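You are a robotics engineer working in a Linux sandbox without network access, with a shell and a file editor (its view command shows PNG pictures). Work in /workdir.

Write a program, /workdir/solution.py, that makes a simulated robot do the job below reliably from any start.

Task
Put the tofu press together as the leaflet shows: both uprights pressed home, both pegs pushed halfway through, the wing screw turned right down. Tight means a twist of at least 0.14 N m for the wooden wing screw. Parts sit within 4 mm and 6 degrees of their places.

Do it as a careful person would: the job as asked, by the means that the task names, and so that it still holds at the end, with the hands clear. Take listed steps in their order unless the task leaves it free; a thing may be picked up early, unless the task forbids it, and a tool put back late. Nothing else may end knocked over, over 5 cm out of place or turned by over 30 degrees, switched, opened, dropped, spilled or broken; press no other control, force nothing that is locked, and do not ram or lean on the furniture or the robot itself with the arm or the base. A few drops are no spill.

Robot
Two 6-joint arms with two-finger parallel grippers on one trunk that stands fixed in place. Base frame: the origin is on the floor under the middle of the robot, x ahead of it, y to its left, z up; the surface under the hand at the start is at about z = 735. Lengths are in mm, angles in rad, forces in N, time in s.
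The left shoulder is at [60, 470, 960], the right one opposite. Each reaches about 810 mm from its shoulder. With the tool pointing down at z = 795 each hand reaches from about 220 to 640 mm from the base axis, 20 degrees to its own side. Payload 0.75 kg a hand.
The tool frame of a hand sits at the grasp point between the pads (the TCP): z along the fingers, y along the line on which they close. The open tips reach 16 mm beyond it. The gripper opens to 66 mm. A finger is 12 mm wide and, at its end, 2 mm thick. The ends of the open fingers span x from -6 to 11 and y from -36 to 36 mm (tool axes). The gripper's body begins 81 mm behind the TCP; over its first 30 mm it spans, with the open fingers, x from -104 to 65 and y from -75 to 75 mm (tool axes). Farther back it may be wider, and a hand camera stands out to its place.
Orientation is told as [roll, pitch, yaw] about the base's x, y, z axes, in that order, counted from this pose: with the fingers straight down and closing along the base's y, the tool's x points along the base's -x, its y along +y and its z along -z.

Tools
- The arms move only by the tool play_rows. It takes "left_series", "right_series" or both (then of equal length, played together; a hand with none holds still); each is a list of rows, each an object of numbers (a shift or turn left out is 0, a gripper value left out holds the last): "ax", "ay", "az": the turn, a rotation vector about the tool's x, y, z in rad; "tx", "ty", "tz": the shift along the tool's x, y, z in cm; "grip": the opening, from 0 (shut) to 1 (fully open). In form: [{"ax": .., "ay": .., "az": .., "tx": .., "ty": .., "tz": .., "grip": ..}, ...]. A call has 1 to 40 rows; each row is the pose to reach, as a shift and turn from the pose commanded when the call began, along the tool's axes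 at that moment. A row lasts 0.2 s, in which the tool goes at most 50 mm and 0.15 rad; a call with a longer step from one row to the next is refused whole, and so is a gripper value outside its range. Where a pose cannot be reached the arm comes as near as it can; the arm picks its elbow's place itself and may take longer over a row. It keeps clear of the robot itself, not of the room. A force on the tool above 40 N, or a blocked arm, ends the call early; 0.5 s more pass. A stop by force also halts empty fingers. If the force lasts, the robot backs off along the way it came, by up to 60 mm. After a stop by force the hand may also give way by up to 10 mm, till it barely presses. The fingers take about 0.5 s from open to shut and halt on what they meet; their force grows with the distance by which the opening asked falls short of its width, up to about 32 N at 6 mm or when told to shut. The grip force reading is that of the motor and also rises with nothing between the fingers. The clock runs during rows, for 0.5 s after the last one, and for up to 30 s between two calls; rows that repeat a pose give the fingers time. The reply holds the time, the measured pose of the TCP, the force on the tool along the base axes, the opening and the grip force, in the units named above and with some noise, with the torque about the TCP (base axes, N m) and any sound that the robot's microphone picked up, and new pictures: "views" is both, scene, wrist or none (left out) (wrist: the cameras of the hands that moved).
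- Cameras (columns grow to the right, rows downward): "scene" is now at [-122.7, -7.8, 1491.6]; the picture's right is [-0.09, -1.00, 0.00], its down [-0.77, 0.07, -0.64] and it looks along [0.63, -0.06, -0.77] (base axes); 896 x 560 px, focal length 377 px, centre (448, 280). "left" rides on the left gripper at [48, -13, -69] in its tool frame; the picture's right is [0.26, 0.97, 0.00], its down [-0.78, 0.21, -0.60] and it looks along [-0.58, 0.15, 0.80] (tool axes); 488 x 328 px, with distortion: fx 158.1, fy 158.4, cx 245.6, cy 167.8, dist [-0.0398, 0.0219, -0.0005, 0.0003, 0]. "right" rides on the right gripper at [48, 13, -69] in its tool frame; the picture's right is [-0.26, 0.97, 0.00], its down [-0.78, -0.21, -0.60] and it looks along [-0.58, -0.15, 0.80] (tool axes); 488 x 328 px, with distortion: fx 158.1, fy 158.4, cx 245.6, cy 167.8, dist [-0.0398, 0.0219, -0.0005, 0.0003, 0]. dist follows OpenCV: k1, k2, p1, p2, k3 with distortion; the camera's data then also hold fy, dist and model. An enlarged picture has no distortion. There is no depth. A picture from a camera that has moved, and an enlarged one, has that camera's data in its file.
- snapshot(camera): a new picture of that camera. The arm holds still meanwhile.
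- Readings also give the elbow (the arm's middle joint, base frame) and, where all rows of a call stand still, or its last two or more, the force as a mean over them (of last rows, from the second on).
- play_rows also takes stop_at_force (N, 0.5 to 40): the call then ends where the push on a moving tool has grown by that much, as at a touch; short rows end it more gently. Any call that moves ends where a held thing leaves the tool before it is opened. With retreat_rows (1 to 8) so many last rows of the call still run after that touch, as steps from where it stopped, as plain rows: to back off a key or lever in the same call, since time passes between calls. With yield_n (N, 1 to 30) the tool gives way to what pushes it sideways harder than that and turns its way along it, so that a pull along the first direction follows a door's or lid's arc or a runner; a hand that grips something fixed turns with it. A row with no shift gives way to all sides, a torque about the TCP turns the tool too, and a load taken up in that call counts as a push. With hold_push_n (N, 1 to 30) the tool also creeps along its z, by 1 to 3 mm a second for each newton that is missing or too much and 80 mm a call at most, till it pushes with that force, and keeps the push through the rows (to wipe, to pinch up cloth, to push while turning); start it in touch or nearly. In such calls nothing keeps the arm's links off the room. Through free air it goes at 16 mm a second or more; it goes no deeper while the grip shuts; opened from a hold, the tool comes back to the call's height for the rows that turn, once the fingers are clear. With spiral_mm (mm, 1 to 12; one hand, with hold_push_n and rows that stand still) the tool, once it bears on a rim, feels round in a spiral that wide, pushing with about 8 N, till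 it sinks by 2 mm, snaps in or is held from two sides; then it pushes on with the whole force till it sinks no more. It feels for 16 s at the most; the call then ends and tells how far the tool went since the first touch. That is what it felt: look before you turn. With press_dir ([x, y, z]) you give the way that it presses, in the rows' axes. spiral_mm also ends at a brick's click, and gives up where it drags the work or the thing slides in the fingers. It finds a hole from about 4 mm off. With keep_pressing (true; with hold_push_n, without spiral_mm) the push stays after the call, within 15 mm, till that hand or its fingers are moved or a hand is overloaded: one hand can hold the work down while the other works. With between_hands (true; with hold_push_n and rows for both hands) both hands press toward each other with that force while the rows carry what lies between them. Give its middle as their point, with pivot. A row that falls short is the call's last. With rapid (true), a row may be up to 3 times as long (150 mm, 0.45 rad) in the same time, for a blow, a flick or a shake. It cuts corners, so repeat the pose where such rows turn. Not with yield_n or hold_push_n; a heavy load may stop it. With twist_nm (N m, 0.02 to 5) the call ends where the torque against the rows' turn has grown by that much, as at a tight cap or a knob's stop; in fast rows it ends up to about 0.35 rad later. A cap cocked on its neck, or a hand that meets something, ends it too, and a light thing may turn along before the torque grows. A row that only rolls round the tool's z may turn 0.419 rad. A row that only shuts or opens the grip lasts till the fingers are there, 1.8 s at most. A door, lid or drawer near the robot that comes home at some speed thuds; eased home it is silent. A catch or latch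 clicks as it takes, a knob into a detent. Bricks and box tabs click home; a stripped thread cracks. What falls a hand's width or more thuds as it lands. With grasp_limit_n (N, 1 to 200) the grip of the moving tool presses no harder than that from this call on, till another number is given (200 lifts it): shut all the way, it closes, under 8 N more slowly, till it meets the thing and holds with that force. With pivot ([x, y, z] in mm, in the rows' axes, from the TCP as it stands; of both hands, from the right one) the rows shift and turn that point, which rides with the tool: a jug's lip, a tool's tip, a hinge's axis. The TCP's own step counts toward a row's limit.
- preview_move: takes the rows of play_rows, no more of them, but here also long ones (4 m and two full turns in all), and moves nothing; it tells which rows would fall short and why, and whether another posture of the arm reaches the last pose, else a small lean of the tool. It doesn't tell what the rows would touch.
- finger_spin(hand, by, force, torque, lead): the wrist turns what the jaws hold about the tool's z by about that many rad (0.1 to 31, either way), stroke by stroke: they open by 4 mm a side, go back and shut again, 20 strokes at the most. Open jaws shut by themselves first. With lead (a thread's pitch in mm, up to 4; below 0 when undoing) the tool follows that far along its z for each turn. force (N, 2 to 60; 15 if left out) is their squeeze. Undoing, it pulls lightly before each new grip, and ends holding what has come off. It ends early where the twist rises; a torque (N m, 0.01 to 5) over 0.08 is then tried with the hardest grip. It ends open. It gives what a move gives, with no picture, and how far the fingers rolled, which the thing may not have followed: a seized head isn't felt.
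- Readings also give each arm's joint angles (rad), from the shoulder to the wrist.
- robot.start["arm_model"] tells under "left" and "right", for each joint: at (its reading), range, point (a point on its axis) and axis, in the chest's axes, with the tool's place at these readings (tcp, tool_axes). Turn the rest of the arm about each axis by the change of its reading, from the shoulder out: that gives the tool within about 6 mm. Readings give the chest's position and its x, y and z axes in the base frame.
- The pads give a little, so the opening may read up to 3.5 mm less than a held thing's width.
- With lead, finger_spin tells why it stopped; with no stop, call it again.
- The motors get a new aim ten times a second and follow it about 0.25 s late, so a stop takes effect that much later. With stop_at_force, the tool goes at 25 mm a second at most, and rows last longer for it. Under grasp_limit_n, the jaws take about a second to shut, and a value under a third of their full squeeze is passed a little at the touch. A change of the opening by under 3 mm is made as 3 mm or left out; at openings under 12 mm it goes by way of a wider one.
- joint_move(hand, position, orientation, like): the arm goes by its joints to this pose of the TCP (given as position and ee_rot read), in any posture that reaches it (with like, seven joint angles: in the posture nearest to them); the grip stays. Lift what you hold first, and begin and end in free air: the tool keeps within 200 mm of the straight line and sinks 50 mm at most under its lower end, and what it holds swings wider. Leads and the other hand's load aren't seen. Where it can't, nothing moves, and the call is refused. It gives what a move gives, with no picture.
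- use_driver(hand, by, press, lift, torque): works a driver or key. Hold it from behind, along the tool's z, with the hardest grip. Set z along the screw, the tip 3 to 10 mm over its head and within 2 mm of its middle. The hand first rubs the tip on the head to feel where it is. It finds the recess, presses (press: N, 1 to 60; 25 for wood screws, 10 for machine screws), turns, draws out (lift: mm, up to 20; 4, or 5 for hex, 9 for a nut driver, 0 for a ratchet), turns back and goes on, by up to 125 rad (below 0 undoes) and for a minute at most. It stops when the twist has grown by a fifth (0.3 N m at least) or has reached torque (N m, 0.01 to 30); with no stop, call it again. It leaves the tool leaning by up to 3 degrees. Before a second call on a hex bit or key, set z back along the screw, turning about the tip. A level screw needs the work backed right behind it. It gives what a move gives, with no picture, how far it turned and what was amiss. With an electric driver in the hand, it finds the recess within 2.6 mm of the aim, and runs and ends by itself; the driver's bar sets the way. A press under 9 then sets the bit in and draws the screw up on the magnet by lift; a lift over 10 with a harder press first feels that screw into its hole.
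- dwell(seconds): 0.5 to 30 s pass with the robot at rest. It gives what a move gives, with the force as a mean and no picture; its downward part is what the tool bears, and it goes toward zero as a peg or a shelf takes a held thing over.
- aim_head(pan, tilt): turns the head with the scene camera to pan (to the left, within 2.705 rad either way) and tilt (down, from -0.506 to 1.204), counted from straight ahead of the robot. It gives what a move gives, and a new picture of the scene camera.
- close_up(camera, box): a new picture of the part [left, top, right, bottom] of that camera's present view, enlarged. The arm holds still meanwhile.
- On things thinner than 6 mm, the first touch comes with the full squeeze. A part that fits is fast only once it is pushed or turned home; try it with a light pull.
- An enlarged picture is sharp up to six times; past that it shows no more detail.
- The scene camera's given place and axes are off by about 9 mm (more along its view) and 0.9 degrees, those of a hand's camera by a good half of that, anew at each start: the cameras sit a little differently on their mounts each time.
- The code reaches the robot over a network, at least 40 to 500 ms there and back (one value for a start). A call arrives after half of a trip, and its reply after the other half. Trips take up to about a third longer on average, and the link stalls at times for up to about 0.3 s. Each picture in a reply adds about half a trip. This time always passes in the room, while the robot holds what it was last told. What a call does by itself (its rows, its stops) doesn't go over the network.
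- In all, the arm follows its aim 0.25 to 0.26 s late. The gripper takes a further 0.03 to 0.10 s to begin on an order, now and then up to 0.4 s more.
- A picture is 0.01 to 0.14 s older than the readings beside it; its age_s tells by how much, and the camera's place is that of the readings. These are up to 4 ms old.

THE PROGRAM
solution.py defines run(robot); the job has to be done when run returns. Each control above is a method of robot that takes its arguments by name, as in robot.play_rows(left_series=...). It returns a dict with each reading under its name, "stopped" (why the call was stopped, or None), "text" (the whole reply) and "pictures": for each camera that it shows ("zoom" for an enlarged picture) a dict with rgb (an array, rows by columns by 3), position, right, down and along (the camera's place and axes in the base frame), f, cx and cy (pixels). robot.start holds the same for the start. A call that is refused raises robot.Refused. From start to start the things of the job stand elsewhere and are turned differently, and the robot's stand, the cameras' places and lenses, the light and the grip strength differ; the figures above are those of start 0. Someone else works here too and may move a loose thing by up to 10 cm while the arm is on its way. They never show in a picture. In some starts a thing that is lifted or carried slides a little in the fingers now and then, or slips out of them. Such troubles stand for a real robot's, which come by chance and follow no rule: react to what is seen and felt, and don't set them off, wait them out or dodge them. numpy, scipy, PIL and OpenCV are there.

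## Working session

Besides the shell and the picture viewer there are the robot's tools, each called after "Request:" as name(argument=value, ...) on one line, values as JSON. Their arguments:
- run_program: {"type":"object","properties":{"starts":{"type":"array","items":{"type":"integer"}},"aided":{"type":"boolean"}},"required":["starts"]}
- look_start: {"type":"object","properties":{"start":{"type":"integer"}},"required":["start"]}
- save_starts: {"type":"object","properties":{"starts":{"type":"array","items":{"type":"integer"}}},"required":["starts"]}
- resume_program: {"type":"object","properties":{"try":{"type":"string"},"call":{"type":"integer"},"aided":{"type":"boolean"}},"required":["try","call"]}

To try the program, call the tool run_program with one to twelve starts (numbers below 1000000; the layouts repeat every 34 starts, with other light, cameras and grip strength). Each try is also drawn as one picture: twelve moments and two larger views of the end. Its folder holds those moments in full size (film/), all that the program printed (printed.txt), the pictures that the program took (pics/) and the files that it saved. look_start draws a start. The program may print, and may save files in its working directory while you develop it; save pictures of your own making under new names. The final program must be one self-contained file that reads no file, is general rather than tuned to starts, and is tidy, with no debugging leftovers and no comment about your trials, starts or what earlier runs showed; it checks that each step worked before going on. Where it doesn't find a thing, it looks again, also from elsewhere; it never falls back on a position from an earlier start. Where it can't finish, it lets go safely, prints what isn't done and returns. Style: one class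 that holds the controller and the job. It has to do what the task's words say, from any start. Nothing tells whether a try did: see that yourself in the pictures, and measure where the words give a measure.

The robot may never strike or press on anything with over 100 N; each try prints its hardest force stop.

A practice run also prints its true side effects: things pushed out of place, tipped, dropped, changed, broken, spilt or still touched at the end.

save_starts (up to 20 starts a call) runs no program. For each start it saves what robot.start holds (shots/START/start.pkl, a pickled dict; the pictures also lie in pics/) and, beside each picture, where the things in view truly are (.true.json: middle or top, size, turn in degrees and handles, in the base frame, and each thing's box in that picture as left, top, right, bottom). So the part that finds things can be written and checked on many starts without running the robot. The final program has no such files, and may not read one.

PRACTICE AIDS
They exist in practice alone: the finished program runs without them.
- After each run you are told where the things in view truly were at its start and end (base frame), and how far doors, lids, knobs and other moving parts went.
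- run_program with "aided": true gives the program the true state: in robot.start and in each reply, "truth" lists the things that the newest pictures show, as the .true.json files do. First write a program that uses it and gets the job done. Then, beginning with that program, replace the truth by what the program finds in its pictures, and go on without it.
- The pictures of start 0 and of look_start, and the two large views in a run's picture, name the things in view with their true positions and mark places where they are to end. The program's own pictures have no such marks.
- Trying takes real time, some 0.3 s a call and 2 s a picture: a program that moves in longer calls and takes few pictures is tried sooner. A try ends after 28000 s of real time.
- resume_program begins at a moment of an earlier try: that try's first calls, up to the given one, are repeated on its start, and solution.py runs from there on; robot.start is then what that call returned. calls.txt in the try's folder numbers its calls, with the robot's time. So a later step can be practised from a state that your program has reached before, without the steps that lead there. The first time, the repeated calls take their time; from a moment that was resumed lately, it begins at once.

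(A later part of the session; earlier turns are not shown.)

```bash
cd /workdir; cat src/f_*.py src/h_*.py
```

```text
# ---------------------------------------------------------------- room to move, and ways to hold

def clearance(points, radii, solids, cap=30.0):
    """How far balls at points (any leading axes) stay from the solids, up to cap."""
    flat = np.asarray(points, np.float32).reshape(-1, 3)
    radii = np.broadcast_to(radii, np.shape(points)[:-1]).reshape(-1)
    out = np.full(len(flat), cap, np.float32)
    if not len(flat):
        return out.reshape(np.shape(points)[:-1])
    x, y, z = np.ascontiguousarray(flat.T)
    room = radii + np.float32(cap)
    bounds = np.einsum("nij,nj->ni", np.abs(solids.axes), solids.half)
    low, high = flat.min(0) - room.max(), flat.max(0) + room.max()
    for k in np.nonzero(((solids.centre + bounds > low) & (solids.centre - bounds < high)).all(1))[0]:
        centre, bound = solids.centre[k].astype(np.float32), bounds[k].astype(np.float32)
        near = np.nonzero(np.abs(z - centre[2]) - room < bound[2])[0]
        near = near[np.abs(y[near] - centre[1]) - room[near] < bound[1]]
        near = near[np.abs(x[near] - centre[0]) - room[near] < bound[0]]
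        local = (flat[near] - centre) @ solids.axes[k]
        over = np.abs(local) - solids.half[k]
        if solids.round[k]:
            over[:, 0], over[:, 1] = np.hypot(local[:, 0], local[:, 1]) - solids.half[k, 0], -1e3
        distance = np.linalg.norm(np.maximum(over, 0), axis=1) + np.minimum(over.max(1), 0)
        out[near] = np.minimum(out[near], distance - radii[near])
    return out.reshape(np.shape(points)[:-1])


def carry_all(poses, points):
    return points @ np.swapaxes(poses[..., :3, :3], -1, -2) + poses[..., None, :3, 3]


def hand_room(tools, openings, solids, cap=8.0):
    """The least clearance of the hand at each of these tool poses, with its opening there."""
    shut = hand_shape(0).balls
    spacing = np.outer(np.sign(shut[:, 1]) * (shut[:, 2] > -80), Y) / 2
    balls = shut[:, :3] + np.asarray(openings, float)[..., None, None] * spacing
    return clearance(carry_all(tools, balls), shut[:, 3], solids, cap).min(-1)


def backed(tools, distance):
    """Tool poses drawn back along their own fingers."""
    return tools @ pose(-distance * Z)


def round_pinches(levels, width, cost):
    return [((0, 0, z), turn(a * Z) @ X, width, cost(z)) for z in levels for a in np.arange(12) * np.pi / 12]


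def new_kind(name, shape, pinches, rests, twins=2):
    """A kind of part. A pinch is the middle between the pads, the line on which they close, the
    width and a cost; a rest is a turn in which it may lie; twins counts its like turns about z."""
    tools, widths, plays, costs = [], [], [], []
    for point, axis, width, cost, *play in pinches:
        start = Z if abs(axis[2]) < 0.5 else X
        for y in (np.array(axis), -np.array(axis)):
            for z in turn(np.arange(36)[:, None] * np.pi / 18 * y) @ start:
                axes = np.c_[np.cross(y, z), y, z]
                tools.append(pose(point - axes @ PAD, axes))
                widths.append(width)
                plays.append(min(play[0] if play else 16.0, FULL_OPENING - width))
                costs.append(cost)
    tools, widths, plays, costs = (np.array(v, float) for v in (tools, widths, plays, costs))
    solids = solids_of([frame(pose(), shape=shape)])
    way_in = np.stack([backed(tools, d) for d in (0, 12, 25)], 1)
    keep = ((hand_room(way_in, (widths + plays)[:, None], solids).min(1) > 0.4)
            & (hand_room(tools, widths + 1.5, solids) > -0.2))
    return Record(name=name, shape=shape, rests=[turn(np.array(r, float) * DEG) if np.ndim(r) == 1 else r
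                                                 for r in rests],
                  grasps=tools[keep], widths=widths[keep], openings=(widths + plays)[keep], costs=costs[keep],
                  twins=np.array([pose(axes=turn(2 * np.pi * k / twins * Z)) for k in range(twins)]))


def tilted(rolls, tilts):
    """Rests of a part that is first rolled about its z and then tipped over, in degrees."""
    return [turn(t * DEG * Y) @ turn(r * DEG * Z) for r in rolls for t in tilts]


def kinds_of_part():
    long_pinches = [((0, y, z), X, 10, abs(y) / 60 + (z < 20)) for y in (-48, -25, 0, 25, 48) for z in (21, -21)]
    long_pinches += [((0, 76 * k, z), X, 10, 1.8) for k in (-1, 1) for z in (20, -14)]
    long_pinches += [((x, 77.7 * k, 27), Y, 14.6, 5.0, 4.0) for k in (-1, 1) for x in (-4, 4)]
    short_pinches = [((0, y, z), X, 10, abs(y) / 50 + (z > 0)) for y in (-32, -16, 0, 16, 32) for z in (-18, 18)]
    short_pinches += [((0, y, -23), X, 10, 0.7 + abs(y) / 50) for y in (-58, -28, -14, 0, 14, 28, 58)]
    short_pinches += [((x, 62.8 * k, 22), Y, 14.3, 6.0, 4.0) for k in (-1, 1) for x in (-4, 4)]
    plate_pinches = round_pinches([9, 13], 21.6, lambda z: (z - 9) / 5)
    plate_pinches += [((x, y, -14), Z, 9.7, 3) for x, y in ((32, 0), (-32, 0), (0, 47), (0, -47))]
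    upright_pinches = [((0, 0, z), axis, width, abs(z + 5) / 50) for z in (-38, -22, -6, 10)
                       for axis, width in ((X, 32), (Y, 26))]
    upright_pinches += [((0, 0, z), axis, width, z / 60) for z in (38, 60) for axis, width in ((X, 24), (Y, 18))]
    beam_pinches = [((0, y, 2 * (axis is X)), axis, width, abs(y) / 30) for y in (-75, -50, -25, 0, 25, 50, 75)
                    for axis, width in ((X, 44), (Z, 24))]
    screw_pinches = [((0, y, 27), X, 15, abs(y) / 20) for y in (-15, 0, 15)] + [((0, 0, 27), Y, 54, 1.5)]
    screw_pinches += round_pinches([4.3], 28, lambda z: 1.0) + round_pinches([-12], 18.2, lambda z: 0.5)
    side_rests = [(0, 0, 0), (0, 90, 0), (180, 0, 0)]
    return Record(
        long=new_kind("long side", side_shape(85, 66, NOTCH_Y, 3, (-45, -15, 15, 45), (9, -13)),
                      long_pinches, side_rests),
        short=new_kind("short side", side_shape(70, 60, GROOVE_X, -1, (-30, -10, 10, 30), (-6, 16)),
                       short_pinches, side_rests),
        plate=new_kind("plate", plate_shape(), plate_pinches, [(0, 0, 0)] + tilted([0], [138]) + tilted([90], [149])),
        block=new_kind("block", block_shape(), round_pinches([-14, 0, 15], 44, lambda z: abs(z) / 40),
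                       tilted([0], [0, 90, 180]), 24),
        upright=new_kind("upright", upright_shape(), upright_pinches,
                         tilted([90], [0, 78, 90, 102]) + tilted([0], [78, 90, 102])),
        beam=new_kind("beam", beam_shape(), beam_pinches, [(0, 0, 0), (0, 90, 0)]),
        peg=new_kind("peg", peg_shape(), round_pinches([-30, -9, 9, 30], 8, lambda z: 0), tilted([0], [90]), 24),
        screw=new_kind("wing screw", screw_shape(), screw_pinches,
                       tilted([0], [88, 103]) + tilted([-25, 25], [115]) + tilted([-60, 60, 90], [125])
                       + tilted([0], [180]), 24))


class Trouble(Exception):
    """A step did not work out; the job may try it again."""


class TofuPress:
    """Finds the parts, plans how to hold and pass them, and builds the press step by step."""

    def __init__(self, robot):
        self.robot = robot
        self.kinds = kinds_of_part()
        self.arms = [self.new_arm(side, robot.start) for side in ("left", "right")]
        self.trunk = frame(pose(), shape=trunk_shape([arm.shoulder for arm in self.arms]))
        self.lenses = {name: Record(f=p["f"], centre=np.array([p["cx"], p["cy"]]),
                                    size=np.array(np.shape(p["rgb"])[1::-1]))
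                       for name, p in robot.start["pictures"].items()}
        self.head = self.base = self.board = self.table = None
        self.parts, self.steps, self.sounds = [], [], []
        self.take(robot.start)

    # ------------------------------------------------------------ where the arms truly are
    # An arm's error is 6 joint offsets, a shift of its shoulder and a 6-fold local remainder.

    LOCAL_DOUBT = np.diag(np.r_[[0.9] * 3, [0.25 * DEG] * 3] ** 2)

    def new_arm(self, side, start):
        arm = arm_geometry(start["arm_model"][side], start["chest position"])
        arm.side, arm.held, arm.opening = side, None, FULL_OPENING
        arm.q = arm.aim = np.delete(start[side + "_joint angles"], 2)
        arm.bias = np.zeros((2, 6))
        arm.error = np.zeros(15)
        arm.doubt = np.diag(np.r_[np.array([1.2, 1.2, 1.2, 2.2, 2.2, 2.2]) * DEG, 9, 9, 4, np.zeros(6)] ** 2)
        arm.doubt[9:, 9:] = self.LOCAL_DOUBT
        arm.tool = frame(pose(), shape=hand_shape(FULL_OPENING))
        arm.eye = frame(inverse(read_pose(start, side)) @ camera_pose(start["pictures"][side]), arm.tool, name=side)
        arm.links = [frame(pose(), shape=link_shape(48, length(arm.upper))),
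                     frame(pose(), shape=link_shape(40, arm.fore))]
        return arm

    def other(self, arm):
        return self.arms[arm is self.arms[0]]

    def take(self, reply):
        """Brings both arms up to date with the readings of a reply."""
        for arm in self.arms:
            counted = np.delete(reply[arm.side + "_joint angles"], 2)
            weights = np.r_[[1 / 0.1] * 3, [1 / 0.0005] * 3]
            miss = gap(forward(arm, counted)[0], read_pose(reply, arm.side))
            rows = np.vstack([jacobian(arm, counted) * weights[:, None], np.eye(6) / 0.003])
            q = counted + np.linalg.lstsq(rows, np.r_[miss * weights, np.zeros(6)], rcond=None)[0]
            fading = np.r_[np.ones(9), np.ones(6) * np.exp(-length(q - arm.q) / 0.5)]
            arm.error, arm.doubt = arm.error * fading, arm.doubt * np.outer(fading, fading)
            arm.doubt[9:, 9:] += (1 - fading[-1] ** 2) * self.LOCAL_DOUBT
            arm.q, arm.opening = q, float(reply[arm.side + "_finger_gap"])
            arm.force = np.array(reply[arm.side + "_wrist_force"], float)
            arm.torque = np.array(reply[arm.side + "_wrist_torque"], float)
            self.pose_arm(arm)
        self.sounds += [line for line in reply["text"].splitlines() if line.startswith("heard")]
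        return reply

    def pose_arm(self, arm):
        arm.tool.local = self.true_pose(arm, arm.q)
        arm.tool.shape = hand_shape(round(max(arm.opening, 0.0)))
        _, spins, points = forward(arm, arm.q + arm.error[:6])
        for link, a, b in zip(arm.links, (1, 2), (2, 3)):
            along = unit(points[b] - points[a])
            link.local = pose(points[a] + arm.error[6:9], np.c_[np.cross(spins[1], along), spins[1], along])

    def true_pose(self, arm, q):
        return nudge(shifted(forward(arm, q + arm.error[:6])[0], arm.error[6:9]), arm.error[9:])

    def posture(self, arm, tool, near=None):
        """The readings at which the tool truly has this pose."""
        q = backward(arm, shifted(nudge(tool, -arm.error[9:]), -arm.error[6:9]))[0] - arm.error[:6]
        return q if near is None else near + (q - near + np.pi) % (2 * np.pi) - np.pi

    def error_rows(self, arm):
        return np.c_[jacobian(arm, arm.q + arm.error[:6]), np.eye(6)[:, :3], np.eye(6)]

    def tool_doubt(self, arm):
        rows = self.error_rows(arm)
        return rows @ arm.doubt @ rows.T

    def correct(self, arm, covariance):
        """Takes the tool's pose as a fit has left it into the arm's error."""
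        seen, before = arm.tool.local, self.tool_doubt(arm)
        gain = arm.doubt @ self.error_rows(arm).T @ np.linalg.inv(before)
        for _ in range(3):
            arm.error = arm.error + gain @ gap(self.true_pose(arm, arm.q), seen)
        arm.doubt = arm.doubt - gain @ (before - covariance) @ gain.T
        arm.doubt = (arm.doubt + arm.doubt.T) / 2
        arm.doubt[9:, 9:] += 0.05 * self.LOCAL_DOUBT
        self.pose_arm(arm)

    # ------------------------------------------------------------ moving

    STIFFNESS = np.array([80, 280, 280, 57, 100, 16]) * 1000.0

    def lag(self, arm, q, sense):
        """How far the joints come to rest from their aim: they sag, and friction holds them back."""
        points = forward(arm, q)[2]
        far = length((points[3] - points[1])[:2]) / 550
        sag = np.array([0, 23 * far, 7, 0, 4, 0]) / 1000
        friction = np.array([1.2, 6 + 9 * far, 7, 3, 2, 3]) / 1000
        return sag - sense * friction + (arm.bias[0] * (1 - sense) + arm.bias[1] * (1 + sense)) / 2

    def play(self, arm, aims, paces, **options):
        """Leads the motors through these aims, each at so many mm a row; tells why it stopped."""
        stations, here = [], arm.aim
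        for aim, pace in zip(aims, np.broadcast_to(paces, len(aims))):
            aim = np.clip(aim, arm.limits[:, 0] + 0.02, arm.limits[:, 1] - 0.02)
            line = forward(arm, np.linspace(here, aim, 9))[0]
            steps = np.array([gap(a, b) for a, b in zip(line, line[1:])])
            longest = 8 * max(np.linalg.norm(steps[:, :3], axis=1).max(),
                              330 * np.linalg.norm(steps[:, 3:], axis=1).max())
            stations += list(np.linspace(here, aim, int(longest / pace) + 2)[1:])
            here = aim
        for first in range(0, len(stations), 40):
            batch = stations[first:first + 40]
            changes = inverse(forward(arm, arm.aim)[0]) @ forward(arm, np.array(batch))[0]
            rows = [dict(zip(("tx", "ty", "tz", "ax", "ay", "az"),
                             np.r_[c[:3, 3] / 10, turn_of(c[:3, :3])].tolist())) for c in changes]
            reply = self.take(self.robot.play_rows(**{arm.side + "_series": rows}, **options))
            arm.aim = batch[-1]
            if reply["stopped"]:
                arm.aim = arm.q - self.lag(arm, arm.q, np.zeros(6))
                return reply["stopped"]
        return None

    def follow(self, arm, postures, pace=25.0, free=True, **options):
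        """Takes the joints through these postures, making up for sag and friction. In free air it
        learns from what is left over, and ends with the aims where the joints do not creep."""
        aims, paces, here, last = [], [], arm.q, None
        for q in postures:
            sense = np.clip((q - here) / 0.002, -1, 1)
            if last is None or np.abs(sense - last)[:3].max() > 0.9:
                aims.append(here - self.lag(arm, here, sense))
                paces.append(45)
            aims.append(q - self.lag(arm, q, sense))
            paces.append(pace)
            here, last = q, sense
        aims += [aims[-1]] * 2 + [here - self.lag(arm, here, last * [1, 0.4, 0.4, 1, 1, 1])] * free
        stopped = self.play(arm, aims, paces + [45] * (2 + free), **options)
        if stopped:
            raise Trouble(f"the {arm.side} arm was stopped: {stopped}")
        if free:
            left = np.clip(arm.q - here, -0.012, 0.012) * [0.5, 0.7, 0.6, 0.3, 0.4, 0.3]
            arm.bias += left * np.clip(np.abs(last) * [0.7 - 0.3 * last, 0.7 + 0.3 * last], 0, 1)
            arm.bias = np.clip(arm.bias, -0.03, 0.03)

    def slide(self, arm, target, pace=8.0, free=True):
        """Moves the tool along a straight line to a pose."""
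        step = gap(arm.tool.local, target)
        count = int(max(length(step[:3]) / 12, length(step[3:]) / 0.08)) + 1
        postures = [arm.q]
        for k in range(count):
            postures.append(self.posture(arm, nudge(arm.tool.local, step * (k + 1) / count), postures[-1]))
        self.follow(arm, postures[1:], pace, free)

    def misplaced(self, arm, target, points):
        """How far points that ride with the tool are from where the target pose has them."""
        return carry(target, points) - carry(arm.tool.local, points)

    def settle(self, arm, target, tolerance=1.0, points=(PAD,), loose=None, tries=6, pace=8.0):
        """Moves to a pose and corrects till the points are there; along loose it is less strict."""
        for _ in range(tries):
            self.slide(arm, target, pace)
            miss = self.misplaced(arm, target, points)
            if loose is not None:
                miss = miss - 0.8 * np.outer(miss @ loose, loose)
            if np.linalg.norm(miss, axis=1).max() < tolerance:
                return True
        return False

    def bear(self, arm, tool, point, force, torque=np.zeros(3)):
        """Aims the motors so that the tool, stopped at this pose, exerts a force at a point and a torque."""
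        q = self.posture(arm, tool, arm.q)
        rows = jacobian(arm, q)
        wrench = np.r_[force, torque + np.cross(point - tool[:3, 3], force)]
        yielding = rows.T @ wrench / self.STIFFNESS
        sense = np.linalg.solve(rows, np.r_[force, torque / 100 ** 2 * 50])
        sense = np.clip(4 * sense / np.abs(sense).max(), -1, 1)
        stopped = self.play(arm, [q - self.lag(arm, q, sense) + yielding] * 4, 4.0)
        if stopped:
            raise Trouble(f"the {arm.side} arm was stopped: {stopped}")

    def grip(self, arm, opening, **options):
        row = {"grip": float(np.clip(opening / FULL_OPENING, 0, 1))}
        self.take(self.robot.play_rows(**{arm.side + "_series": [row] * 3}, **options))

    def obstacles(self, arm=None, without=()):
        """The solids that an arm must keep clear of."""
        nodes = [self.trunk, self.table, self.board, self.base] + self.parts
        if arm is not None:
            nodes += [self.other(arm).tool] + self.other(arm).links
            without = (*without, arm.held)
        return solids_of([n for n in nodes if not among(n, without)])

    def room_along(self, arm, postures, solids):
        tools = forward(arm, postures + arm.error[:6])[0]
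        tools[:, :3, 3] += arm.error[6:9]
        room = hand_room(tools, arm.opening, solids, 40.0)
        if arm.held:
            skin = carry(arm.held.local, arm.held.shape.skin)
            room = np.minimum(room, clearance(carry_all(tools, skin), 0, solids, 40.0).min(1))
        return room, tools[:, :3, 3]

    def travel(self, arm, goal):
        """Goes to a posture by the lowest way that keeps hand and load well clear of everything."""
        solids, best = self.obstacles(arm), None
        lift = np.array([0, -1.0, 0, 0, 0, 0])
        ways = [(0, 0)] + [(a, b) for a in (0.06, 0.14, 0.24, 0.38, 0.55) for b in (0.06, 0.14, 0.24, 0.38, 0.55)]
        for up, down in sorted(ways, key=sum):
            corners = [arm.q, arm.q + up * lift, goal + down * lift, goal]
            line = np.vstack([np.linspace(a, b, int(length(b - a) / 0.03) + 2) for a, b in zip(corners, corners[1:])])
            room, places = self.room_along(arm, line, solids)
            gone = np.r_[0, np.cumsum(np.linalg.norm(np.diff(places, axis=0), axis=1))]
            wanted = np.minimum(np.minimum(room[0] - 2 + 0.12 * gone, room[-1] - 2 + 0.12 * (gone[-1] - gone)), 28)
            lack = (wanted - room).max()
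            if best is None or lack < best[0] - 1:
                best = (lack, corners[1:] if up else [goal], (room - np.minimum(wanted, 2)).min())
            if lack <= 0:
                break
        if best[2] < -3:
            raise Trouble(f"the {arm.side} arm has no free way")
        self.follow(arm, best[1], 22.0 if arm.held else 32.0)

    def rest_pose(self, arm):
        return pose(arm.shoulder + [240, 130 * np.sign(arm.shoulder[1]), 90], TOOL_DOWN)

    def sync(self, arm, tool):
        """Goes to a pose by the joints, after which the motors' aim is known exactly."""
        aim = backward(arm, tool)[0]
        self.take(self.robot.joint_move(
            hand=arm.side, position=tool[:3, 3].tolist(), like=np.insert(aim, 2, 0).tolist(),
            orientation=Rotation.from_matrix(tool[:3, :3] @ TOOL_DOWN).as_euler("xyz").tolist()))
        arm.aim = aim

    def park(self, arm):
        rest = self.rest_pose(arm)
        if length(arm.q - backward(arm, rest)[0]) > 0.15:
            self.travel(arm, backward(arm, rest)[0])
            self.sync(arm, rest)
```

```bash
cd /workdir; cat src/i_*.py src/j_*.py
```

```text
    # ------------------------------------------------------------ seeing

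    def blockers(self):
        return [self.board, self.base] + self.parts + [n for a in self.arms for n in [a.tool] + a.links]

    def picture(self, eye, points, margin=12.0):
        """An enlarged picture that takes in these points, with so many mm around them."""
        lens = self.lenses[eye.name]
        local = carry(inverse(world(eye)), points)
        depth = np.maximum(local[:, 2:], 0.3 * np.linalg.norm(local, axis=1, keepdims=True))
        pixels, border = lens.centre + lens.f * local[:, :2] / depth, lens.f * margin / depth
        low, high = np.clip((pixels - border).min(0), 0, lens.size), np.clip((pixels + border).max(0), 0, lens.size)
        size = lens.size * np.clip(((high - low) / lens.size).max(), 1 / 6, 0.98)
        corner = np.clip((low + high - size) / 2, 0, lens.size - size)
        reply = self.robot.close_up(camera=eye.name, box=np.r_[corner, corner + size].tolist())
        return new_view(reply["pictures"]["zoom"], eye)

    def in_kit(self, points):
        return carry(self.base.local, points)

    def new_part(self, kind, place, shift=2.0, angle=2.0):
        part = frame(place, shape=kind.shape, name=kind.name)
        part.kind, part.doubt, part.step = kind, np.linalg.inv(spread(shift, angle)), None
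        return part

    def find_kit(self):
        """Finds the base with the board and its racks, and with them the head camera's true pose."""
        picture = self.take(self.robot.aim_head(pan=0.0, tilt=0.85))["pictures"]["scene"]
        given = camera_pose(picture)
        self.head = frame(given, name="scene")
        view = new_view(picture, self.head)
        self.base = frame(pose(), shape=base_shape())
        self.board = frame(pose(), self.base, board_shape())
        self.table = frame(pose(), self.board, table_shape())
        turns = turn(np.arange(-16, 17, 4)[:, None] * DEG * Z)
        spots = np.mgrid[330:720:6, -260:260:6, 0:1].reshape(3, -1).T + (SURFACE - TABLE_TOP) * Z
        tone = view.image[..., 1]
        wood = np.clip((tone - np.percentile(sample(tone, project(view, spots)[0]), 25) - 0.18) / 0.2, 0, 1)
        scores = sweep(view, self.base.shape, turns, np.broadcast_to(spots, (len(turns), *spots.shape)),
                       wood, np.zeros(wood.shape, bool))
        kinds, flipped = self.kinds, turn(np.pi * X)
        stowed = [(kinds.long, pose((x, 300, 9))) for x in (30, 85)]
        stowed += [(kinds.short, pose((x, 300, 6), flipped)) for x in (-30, -85)]
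        stowed += [(kinds.peg, pose((-155, y, -10), turn(np.pi / 2 * Y))) for y in (-200, -255)]
        self.parts = [self.new_part(kind, place, 1.5, 1.0) for kind, place in stowed]
        for part in self.parts:
            part.parent = self.base
        things = [self.base, self.board] + self.parts
        for _ in range(4):
            k, i = np.unravel_index(scores.argmax(), scores.shape)
            scores[:, np.linalg.norm(spots - spots[i], axis=1) < 25] = -9
            self.base.local, self.head.local = pose(spots[i], turns[k]), given.copy()
            views = [self.picture(self.head, self.in_kit([(-260, 480 * s, -30), (-260, -40 * s, -30), (110, 0, 40)]))
                     for s in (1, -1)]
            level = np.diag([10, 10, 0.01, 1e-5, 1e-5, 3 * DEG]) ** 2
            search(views, things, things, self.base, level * 0.3)
            search(views, things, things, self.head, np.linalg.inv(spread(3, 0.3)))
            beliefs = [(self.base, self.base.local.copy(), np.linalg.inv(level * 4)), (self.head, given, spread(8, 0.8))]
            if fit(views, things, things, beliefs, (9, 6, 4, 2.5, 1.5)).share(*things) > 0.55:
                break
        else:
            raise Trouble("the press's base was not found")
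        views += [self.picture(self.head, self.in_kit([(-85, -135, -24), (-85, 135, -24), (85, 0, 0)]))]
        fit(views, things, things, beliefs, (2.5, 1.5, 1, 1))
        for node in self.parts + [self.board]:
            attach(node, None)
        self.base.doubt = sliding(0.5)
        self.head.home = self.head.local.copy()
        return views[:2]

    def survey(self):
        return [self.picture(self.head, self.in_kit([(-260, 480 * s, -30), (-260, -40 * s, -30), (110, 0, 40)]))
                for s in (1, -1)]

    def wood_in(self, view):
        """Where a head picture is wood-coloured, and where that tells nothing."""
        spots = self.in_kit(np.mgrid[-210:110:20, -440:440:20, 0:1].reshape(3, -1).T + BOARD_TOP * Z)
        tone = view.image[..., 1]
        pixels = project(view, spots)[0]
        pixels = pixels[((pixels > 0) & (pixels < view.size)).all(1)]
        plain = np.percentile(sample(tone, pixels), 25) if len(pixels) > 8 else np.percentile(tone, 10)
        wood = np.clip((tone - plain - 0.2) / 0.16, 0, 1)
        grid = np.mgrid[0:view.size[1], 0:view.size[0]][::-1].transpose(1, 2, 0)
        on_table = carry(inverse(self.board.local), ray_to_level(view, grid, SURFACE))
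        return wood, (on_table[..., 0] < -252) | (on_table[..., 0] > 165) | (np.abs(on_table[..., 1]) > 580)

    def lay_down(self, part):
        """Slides a part along the head camera's line of sight till it rests on what lies below."""
        ray = unit(part.local[:3, 3] - self.head.local[:3, 3])
        places = np.array([shifted(part.local, ray * s) for s in np.arange(-50, 30, 0.5)])
        points = np.vstack([part.shape.skin, part.shape.edges[::3, :3]])
        points = carry_all(places, points)
        room = clearance(points, 0, solids_of([self.table, self.board, self.base]), 5.0)
        room[carry(inverse(self.board.local), points)[..., 0] < -255] = 5
        touching = np.nonzero(room.min(1) < -0.5)[0]
        if len(touching):
            part.local = places[touching[0]]

    def judge(self, part, view, wood, known, reaches):
        """Fits a guess at a loose part to a head picture and tells how well it matches."""
        blockers = self.blockers() + [part]
        for spans in (reaches, reaches[-2:]):
            self.lay_down(part)
            belief = spread(np.array([6, 6, 1.5]), np.array([5, 5, 10]))
            result = fit([view], [part], blockers, [(part, part.local.copy(), belief)], spans)
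        part.doubt = result.covariance + np.linalg.inv(spread(0.7, 1.2))
        ray = np.r_[unit(part.local[:3, 3] - self.head.local[:3, 3]), 0, 0, 0]
        part.doubt += 3.0 ** 2 * np.outer(ray, ray)
        return result.share(part) * overlap(view, part, wood, known)

    def find(self, kind, views, floor=BOARD_TOP):
        """Finds a loose part of this kind among the wood in the pictures that is not yet explained."""
        guesses = []
        for view in views:
            wood, vague = self.wood_in(view)
            known = vague | silhouette(view, [n for n in self.blockers() if n is not self.board], 2)
            spare = cv2.erode(((wood > 0.5) & ~known).astype(np.uint8), np.ones((3, 3), np.uint8))
            pixels = np.argwhere(spare[::3, ::3])[:, ::-1] * 3.0
            pixels = pixels[::1 + len(pixels) // 1800]
            if not len(pixels):
                continue
            turns = np.array([turn(a * Z) @ rest for rest in kind.rests for a in
                              (np.arange(40) * np.pi / 20 if abs(rest[2, 2]) < 0.99 or len(kind.twins) == 2 else [0])
                              if abs(rest[2, 2]) < 0.99 or a < 3.1])
            level = self.base.local[2, 3] + floor
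            places = np.array([ray_to_level(view, pixels, level - (kind.shape.skin @ axes[2]).min()) for axes in turns])
            scores = sweep(view, kind.shape, turns, places, wood, known)
            for _ in range(6):
                k, i = np.unravel_index(scores.argmax(), scores.shape)
                alike = np.einsum("nij,ij->n", turns, turns[k]) > 2.75
                scores[np.outer(alike, np.linalg.norm(pixels - pixels[i], axis=1) < 14)] = -9
                part = self.new_part(kind, pose(places[k, i], turns[k]))
                guesses.append((self.judge(part, view, wood, known, (7, 4, 2.5, 2)), part))
        guesses.sort(key=lambda guess: -guess[0])
        if not guesses or guesses[0][0] < 0.25:
            return None
        first = guesses[0][1]
        view = self.picture(self.head, carry(first.local, kind.shape.skin), 25)
        wood, vague = self.wood_in(view)
        known = vague | silhouette(view, [n for n in self.blockers() if n is not self.board], 3)
        near = [part for _, part in guesses if length(part.local[:3, 3] - first.local[:3, 3]) < 25][:4]
        near += [self.new_part(kind, first.local @ pose(axes=turn(v))) for v in self.look_alikes(kind)]
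        merits = [self.judge(part, view, wood, known, (5, 3, 1.5, 1)) for part in near]
        best = near[int(np.argmax(merits))]
        best.merit = max(merits)
        return best if best.merit > 0.3 else None

    def look_alikes(self, kind):
        """Turns under which a part has much the same outline."""
        if kind is self.kinds.upright:
            return [np.pi * X, np.pi / 2 * Z, np.pi * unit(X + Y)]
        if kind is self.kinds.screw:
            return [a * DEG * Z for a in (-60, -30, 30, 60, 90)]
        return [np.pi * X] if kind is self.kinds.block else []

    def find_parts(self, views):
        for kind in (self.kinds.beam, self.kinds.plate, self.kinds.upright, self.kinds.upright,
                     self.kinds.block, self.kinds.screw):
            part = self.find(kind, views)
            if part:
                self.parts.append(part)

    def find_fingers(self, arm, views):
        """Finds where the hand's camera truly sits from the outline of the open fingers."""
        given, best = arm.eye.local.copy(), None
        for start in np.array([(0, 0, 0), (5, 5, 5), (-5, 5, -5), (5, -5, -5), (-5, -5, 5)], float):
            arm.eye.local = shifted(given, start)
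            fingers = frame(pose(), arm.tool, hand_shape(FULL_OPENING))
            search(views, [fingers], [], arm.eye, np.linalg.inv(spread(5, 0.1)))
            result = fit(views, [fingers], [], [(arm.eye, given, spread(7, 0.25))], (3, 2, 1.5, 1, 1))
            if best is None or result.share(fingers) > best[0]:
                best = (result.share(fingers), arm.eye.local)
        arm.eye.local = best[1]

    def calibrate(self, arm):
        """Learns an arm's error by looking at the base from a few sides."""
        self.grip(arm, FULL_OPENING)
        views = [self.picture(arm.eye, carry(arm.tool.local, [(0, -45, 16), (0, 45, 16), (0, 0, -25)]))]
        toward = unit((self.base.local[:3, 3] - arm.shoulder) * [1, 1, 0])
        heading = np.arctan2(toward[1], toward[0])
        for k, (back, high, lean, spin) in enumerate(((170, 200, 0, 0), (130, 170, -0.3, 0.9), (130, 170, 0.3, -0.9))):
            axes = turn(heading * Z) @ turn(lean * X) @ turn(-0.25 * Y) @ turn(spin * Z) @ TOOL_DOWN
            target = pose(self.base.local[:3, 3] - back * toward + high * Z, axes)
            while backward(arm, target)[1] < 25:
                target = shifted(target, -10 * toward)
            self.travel(arm, self.posture(arm, target))
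            if k == 0:
                views.append(self.picture(arm.eye, carry(arm.tool.local, [(0, -45, 16), (0, 45, 16), (0, 0, -25)])))
                self.find_fingers(arm, views)
            self.look([arm], [], self.in_kit([(x, y, 0) for x in (-120, 100) for y in (-200, 200)]), head=False)

    def look(self, arms, parts, points, head=True):
        """Fits the hands, what they hold, the base and the given parts to new pictures of these
        points. Where one of the parts matches poorly, it is sought more and more widely."""
        views = [self.picture(arm.eye, points) for arm in arms] + ([self.picture(self.head, points)] if head else [])
        held = [arm.held for arm in arms if arm.held]
        for part in held:
            part.doubt = part.doubt + np.linalg.inv(spread(0.4, 0.5))
        parts = [part for part in parts if not among(part, held)] + held
        nodes = [arm.tool for arm in arms] + parts + [self.base]
        things = [self.base, self.board] + [p for p in self.parts if p.step or among(p, parts)]
        starts = [node.local.copy() for node in nodes]
        doubts = [self.tool_doubt(arm) for arm in arms] + [node.doubt for node in nodes[len(arms):]]
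        result = self.match(views, things, nodes, starts, doubts)
        for limit, shift, angle in ((0.78, 5, 9), (0.6, 15, 22)):
            poor = [part for part in parts if result.share(part) < limit and not (part.step and limit > 0.7)]
            if not poor:
                break
            found = [node.local for node in nodes]
            wider = [doubt + self.wandering(node, shift, angle) if among(node, poor) else doubt
                     for node, doubt in zip(nodes, doubts)]
            second = self.match(views, things, nodes, starts, wider)
            if second.share(*poor) > result.share(*poor) + 0.07:
                result = second
            else:
                for node, place in zip(nodes, found):
                    node.local = place
        blocks = [result.covariance[6 * k:6 * k + 6, 6 * k:6 * k + 6] for k in range(len(nodes))]
        for arm, block in zip(arms, blocks):
            self.correct(arm, block)
        for part, block in zip(parts, blocks[len(arms):]):
            part.doubt = block + np.linalg.inv(spread(0.15, 0.1))
        self.base.doubt = blocks[-1] + sliding(0.1)
        result.views = views
        return result

    def wandering(self, part, shift, angle):
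        """The covariance of the ways in which a part may have moved unseen."""
        if part.parent is None:
            return sliding(shift, angle / 2)
        if part.parent is self.base:
            return np.linalg.inv(spread(shift / 2, angle / 2))
        return swinging(part, shift, angle)

    def match(self, views, things, nodes, starts, doubts):
        """Fits frames from these starting poses, with a search first for those much in doubt."""
        blockers = self.blockers()
        for node, start in zip(nodes, starts):
            node.local = start.copy()
        sizes = [np.sqrt(np.diag(d)[:3].max()) + 60 * np.sqrt(np.diag(d)[3:].max()) for d in doubts]
        for node, doubt, size in zip(nodes, doubts, sizes):
            if size > 3.5:
                search(views, things, blockers, node, doubt * 1.5, 4000 if size > 10 else 1500)
        beliefs = [(node, start, np.linalg.inv(doubt)) for node, start, doubt in zip(nodes, starts, doubts)]
        beliefs.append((self.head, self.head.home, spread(0.4, 0.02)))
        return fit(views, things, blockers, beliefs, (4, 2.5, 1.5, 1, 1) if max(sizes) > 2 else (2.5, 1.5, 1, 1))

    # ------------------------------------------------------------ planning

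    HANDOVER_COST = 6.0

    def strain(self, arm, tools):
        """How awkward each run of tool poses (last axis but two) is for an arm; inf if beyond it."""
        tools = np.array(tools)
        tools[..., :3, 3] -= arm.error[6:9]
        q, left = backward(arm, tools)
        q = q - arm.error[:6]
        room = np.minimum(q - arm.limits[:, 0], arm.limits[:, 1] - q).min(-1)
        cost = (22 / np.maximum(left - 3, 1e-3) + 0.12 / np.maximum(room - 0.08, 1e-5)
                + 0.2 / np.maximum(q[..., 4] - 0.15, 1e-5)).max(-1)
        jump = np.abs(q - q[..., :1, :]).max((-1, -2))
        return np.where((cost < 7) & (jump < 0.9), cost + jump, np.inf)

    def run_costs(self, arm, tools, openings, solids, slack=0.0):
        """The cost of each run of tool poses, with the hand's opening at each of them."""
        shape = tools.shape[:-3]
        openings = np.broadcast_to(openings, tools.shape[:-2]).reshape(-1, tools.shape[-3])
        tools = tools.reshape(-1, *tools.shape[-3:])
        costs = self.strain(arm, tools)
        some = np.nonzero(np.isfinite(costs))[0]
        if len(some):
            keys = np.round(np.c_[tools[some, 0, :3].reshape(-1, 12) * 20 + 0.013, openings[some, 0]])
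            _, first, back = np.unique(keys.astype(int), axis=0, return_index=True, return_inverse=True)
            room = hand_room(tools[some[first]], openings[some[first]], solids).min(1)[back.ravel()] + slack
            costs[some] += np.where(room > 0.3, 3 / (np.maximum(room, 0.3) + 0.5) - 0.35, np.inf)
        return costs.reshape(shape)

    def goal(self, step, out=0.0):
        """Where a step's part belongs, going by where its mates truly are, so many mm short of home."""
        home = self.base.local @ step.home
        moves = [carry(world(mate.part) @ inverse(self.base.local @ mate.part.home), self.in_kit(point))
                 - self.in_kit(point) for mate, point in step.mates]
        if len(moves) == 2:
            span = self.in_kit(step.mates[1][1]) - self.in_kit(step.mates[0][1])
            home = nudge(home, np.r_[0, 0, 0, 0, 0, np.cross(span, moves[1] - moves[0])[2] / (span @ span)])
        way = self.base.local[:3, :3] @ step.way
        move = np.mean(moves, 0) if moves else np.zeros(3)
        return shifted(home, move - (move @ way + out) * way)

    def put_costs(self, arm, part, step, grasps, widths, slack=0.0):
        """What it costs to set a part in from each grasp, for each of its like turns and for each
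        distance short of home at which it may be let go of."""
        costs, spans = [], widths[:, None, None] + np.array([0, 0, RELEASE, RELEASE])
        solids = self.obstacles(without=[part])
        for last in step.lasts:
            outs = (step.entry + 22, max(step.entry / 2, last), last, last)
            tools = np.array([self.goal(step, out) for out in outs]) @ (part.kind.twins @ grasps[:, None])[:, :, None]
            tools[:, :, 3] = backed(tools[:, :, 3], 30)
            costs.append(self.run_costs(arm, tools, spans, solids, slack) + 0.3 * (last - step.lasts[0]))
        return np.stack(costs, -1)

    def pick_costs(self, arm, part, lean):
        kind = part.kind
        at = world(part) @ kind.grasps @ lean
        tools = np.stack([at, backed(at, 18), backed(at, 40), pose(30 * Z) @ at], 1)
        openings = np.minimum(kind.openings + 30 * length(turn_of(lean[:3, :3])), FULL_OPENING)
        return self.run_costs(arm, tools, openings[:, None], self.obstacles(without=[part]))

    def pair_costs(self, kind, grasp, width, opening, takes):
        """What it costs for the other hand to take each of these grasps while this one holds."""
        ways = np.stack([backed(kind.grasps[takes], d) for d in (0, 20, 45)], 1)
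        hands = [frame(grasp, shape=hand_shape(round(span))) for span in (width, opening)]
        hands.append(frame(backed(grasp, 25), shape=hands[1].shape))
        room = hand_room(ways, kind.openings[takes, None], solids_of(hands), 20.0).min(1)
        return np.where(room > 5, 14 / np.maximum(room, 5) - 0.7, np.inf)

    def spread_best(self, kind, costs, count):
        """The cheapest grasps, leaving out those much like a cheaper one."""
        marks = carry_all(kind.grasps, np.array([PAD, (0, 0, -45), (25, 0, 0)])).reshape(len(costs), -1)
        costs, chosen = costs.copy(), []
        while len(chosen) < count and np.isfinite(costs.min()):
            chosen.append(int(costs.argmin()))
            costs[np.linalg.norm(marks - marks[chosen[-1]], axis=1) < (12 if len(kind.twins) == 2 else 24)] = np.inf
        return np.array(chosen, int)

    def values(self, part, step):
        """For each arm, what it costs to finish the step from each grasp without letting go."""
        kind = part.kind
        return {arm.side: self.put_costs(arm, part, step, kind.grasps, kind.widths).min((1, 2)) + kind.costs
                for arm in self.arms}

    def passes(self, kind, grasp, width, opening, theirs, mine):
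        """The other hand's grasps, with what it costs to finish by way of each. Where that hand
        cannot finish, it is to hold the part while this one takes it anew."""
        takes = self.spread_best(kind, theirs, 40)
        costs = self.pair_costs(kind, grasp, width, opening, takes) + theirs[takes] if len(takes) else np.zeros(0)
        if not np.isfinite(costs).any():
            takes, costs = self.spread_best(kind, kind.costs, 150), np.full(150, np.inf)
            costs = costs[:len(takes)]
            for last in self.spread_best(kind, mine, 8):
                onward = self.pair_costs(kind, kind.grasps[last], kind.widths[last], kind.openings[last], takes)
                costs = np.minimum(costs, onward + mine[last] + self.HANDOVER_COST)
            costs = costs + 0.5 * kind.costs[takes] + self.pair_costs(kind, grasp, width, opening, takes)
        return takes, costs + self.HANDOVER_COST

    def plan_pick(self, part, step):
        """The arm, grasp and lean with which the step costs least in all."""
        kind, values, options = part.kind, self.values(part, step), []
        for angle in (0, 12, -12):
            if angle and (kind.widths.min() < 20 or options and min(o.cost for o in options) < 14):
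                break
            lean = pose(PAD - abs(angle) / 3 * Z, turn(angle * DEG * X)) @ pose(-PAD)
            for arm in self.arms:
                picks = self.pick_costs(arm, part, lean) + abs(angle) / 3
                mine, theirs = values[arm.side], values[self.other(arm).side]
                k = int((picks + mine).argmin())
                options.append(Record(arm=arm, index=k, lean=lean, cost=picks[k] + mine[k], direct=True))
                for k in self.spread_best(kind, picks + 0.5 * kind.costs, 24):
                    start = picks[k] + 0.5 * kind.costs[k]
                    if start + self.HANDOVER_COST + min(theirs.min(), 9 + mine.min()) < min(o.cost for o in options):
                        costs = self.passes(kind, kind.grasps[k], kind.widths[k], kind.openings[k], theirs, mine)[1]
                        options.append(Record(arm=arm, index=k, lean=lean, cost=start + costs.min(), direct=False))
        return min(options, key=lambda option: option.cost)

    def plan_meeting(self, giver, part, step):
        """The other hand's grasp, and a pose of the part at which both arms are at ease."""
        kind, taker, grasp = part.kind, self.other(giver), inverse(part.local)
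        values = self.values(part, step)
        takes, costs = self.passes(kind, grasp, part.width, part.width + RELEASE, values[taker.side], values[giver.side])
        chance = np.random.default_rng(1)
        places = np.tile(np.eye(4), (5000, 1, 1))
        places[:, :3, :3] = Rotation.from_quat(chance.standard_normal((5000, 4))).as_matrix()
        places[:, :3, 3] = chance.uniform((280, -90, SURFACE + 110), (460, 90, SURFACE + 240), (5000, 3))
        gives = np.stack([places @ grasp, backed(places @ grasp, 45)], 1)
        ease = self.strain(giver, gives) + (places[:, 2, 3] - SURFACE - 110) / 80
        places, gives, ease = (v[np.isfinite(ease)] for v in (places, gives, ease))
        solids, best = self.obstacles(without=[part]), None
        for k in np.argsort(costs)[:5]:
            if not np.isfinite(costs[k]):
                break
            tools = np.stack([backed(places @ kind.grasps[takes[k]], d) for d in (0, 45, 80)], 1)
            total = costs[k] + 0.6 * (ease + self.strain(taker, tools))
            some = np.argsort(total)[:250]
            room = np.minimum(hand_room(np.concatenate([tools[some], gives[some]], 1), 50.0, solids, 30.0).min(1),
                              clearance(carry_all(places[some], kind.shape.skin), 0, solids).min(1))
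            total = np.where(room >= 27, total[some], np.inf)
            if np.isfinite(total.min()) and (best is None or total.min() < best.cost):
                best = Record(cost=total.min(), index=takes[k], place=places[some[total.argmin()]])
        if best is None:
            raise Trouble(f"there is no way to pass the {kind.name} to the other hand")
        return best

    def plan_touch(self, part, line, way, lean_cost):
        """An arm, and a turn of its shut hand, with which the fingertips can follow a line of points.
        The fingers are to point along way, as nearly as lean_cost makes it worth."""
        axes = Rotation.from_quat(np.random.default_rng(2).standard_normal((9000, 4))).as_matrix()
        leans = np.arccos(axes[:, :, 2] @ way)
        axes, leans = axes[leans < 68 * DEG], leans[leans < 68 * DEG]
        tools = np.tile(np.eye(4), (len(axes), len(line), 1, 1))
        tools[..., :3, :3], tools[..., :3, 3] = axes[:, None], line - (axes @ PAD)[:, None]
        tools = np.concatenate([tools, backed(tools[:, :1], 30)], 1)
        solids = self.obstacles(without=[part])
        costs = np.array([self.run_costs(arm, tools, 0.0, solids) + lean_cost * leans ** 2 for arm in self.arms])
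        side, k = np.unravel_index(costs.argmin(), costs.shape)
        if not np.isfinite(costs.min()):
            raise Trouble(f"the {part.name} is out of reach")
        return self.arms[side], lambda point: pose(point - axes[k] @ PAD, axes[k])

    def lay_out_steps(self):
        """The leaflet's steps. Home is the part's pose in kit axes and way the way it goes in. It has
        to pass gates, so many mm short of home, with some play; it may be let go of at any of lasts."""
        kinds = self.kinds

        def step(name, kind, place, gates, play, axes=None, way=-Z, mates=(), lasts=(0,)):
            self.steps.append(Record(name=name, kind=kind, home=pose(place, axes), gates=gates, entry=gates[0],
                                     play=play, way=way, mates=mates, lasts=lasts, part=None, snapped=False))
            return self.steps[-1]

        longs = [step(name + " long side", kinds.long, (k * GROOVE_X, 0, 27), [6], 0.5)
                 for name, k in (("far", 1), ("near", -1))]
        sides = (("left", 1), ("right", -1))
        for name, k in sides:
            step(name + " short side", kinds.short, (0, k * NOTCH_Y, 30), [60, 30], 0.5, turn(np.pi * unit(X + Y)),
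                 mates=[(side, (side.home[0, 3], k * NOTCH_Y, 45)) for side in longs], lasts=(0, 9, 18))
        plate = step("plate", kinds.plate, (0, 0, 19), [60], 1.0, lasts=(0, 6, 12, 20))
        step("block", kinds.block, (0, 0, 38), [50, 28], 0.8, mates=[(plate, (0, 0, 30))])
        posts = [step(name + " upright", kinds.upright, (0, k * POST_Y, 53), [18], 0.5) for name, k in sides]
        beam = step("beam", kinds.beam, (0, 0, 88), [48], 0.7,
                    mates=[(post, post.home[:3, 3] + 65 * Z) for post in posts])
        for (name, k), post in zip(sides, posts):
            step(name + " peg", kinds.peg, (0, k * POST_Y, 105), [52], 0.6, turn(np.pi / 2 * Y), X,
                 [(post, (0, k * POST_Y, 105))], (0, 26))
        step("wing screw", kinds.screw, (0, 0, 101), [34.5], 0.8, mates=[(beam, (0, 0, 100))], lasts=(18,))
```

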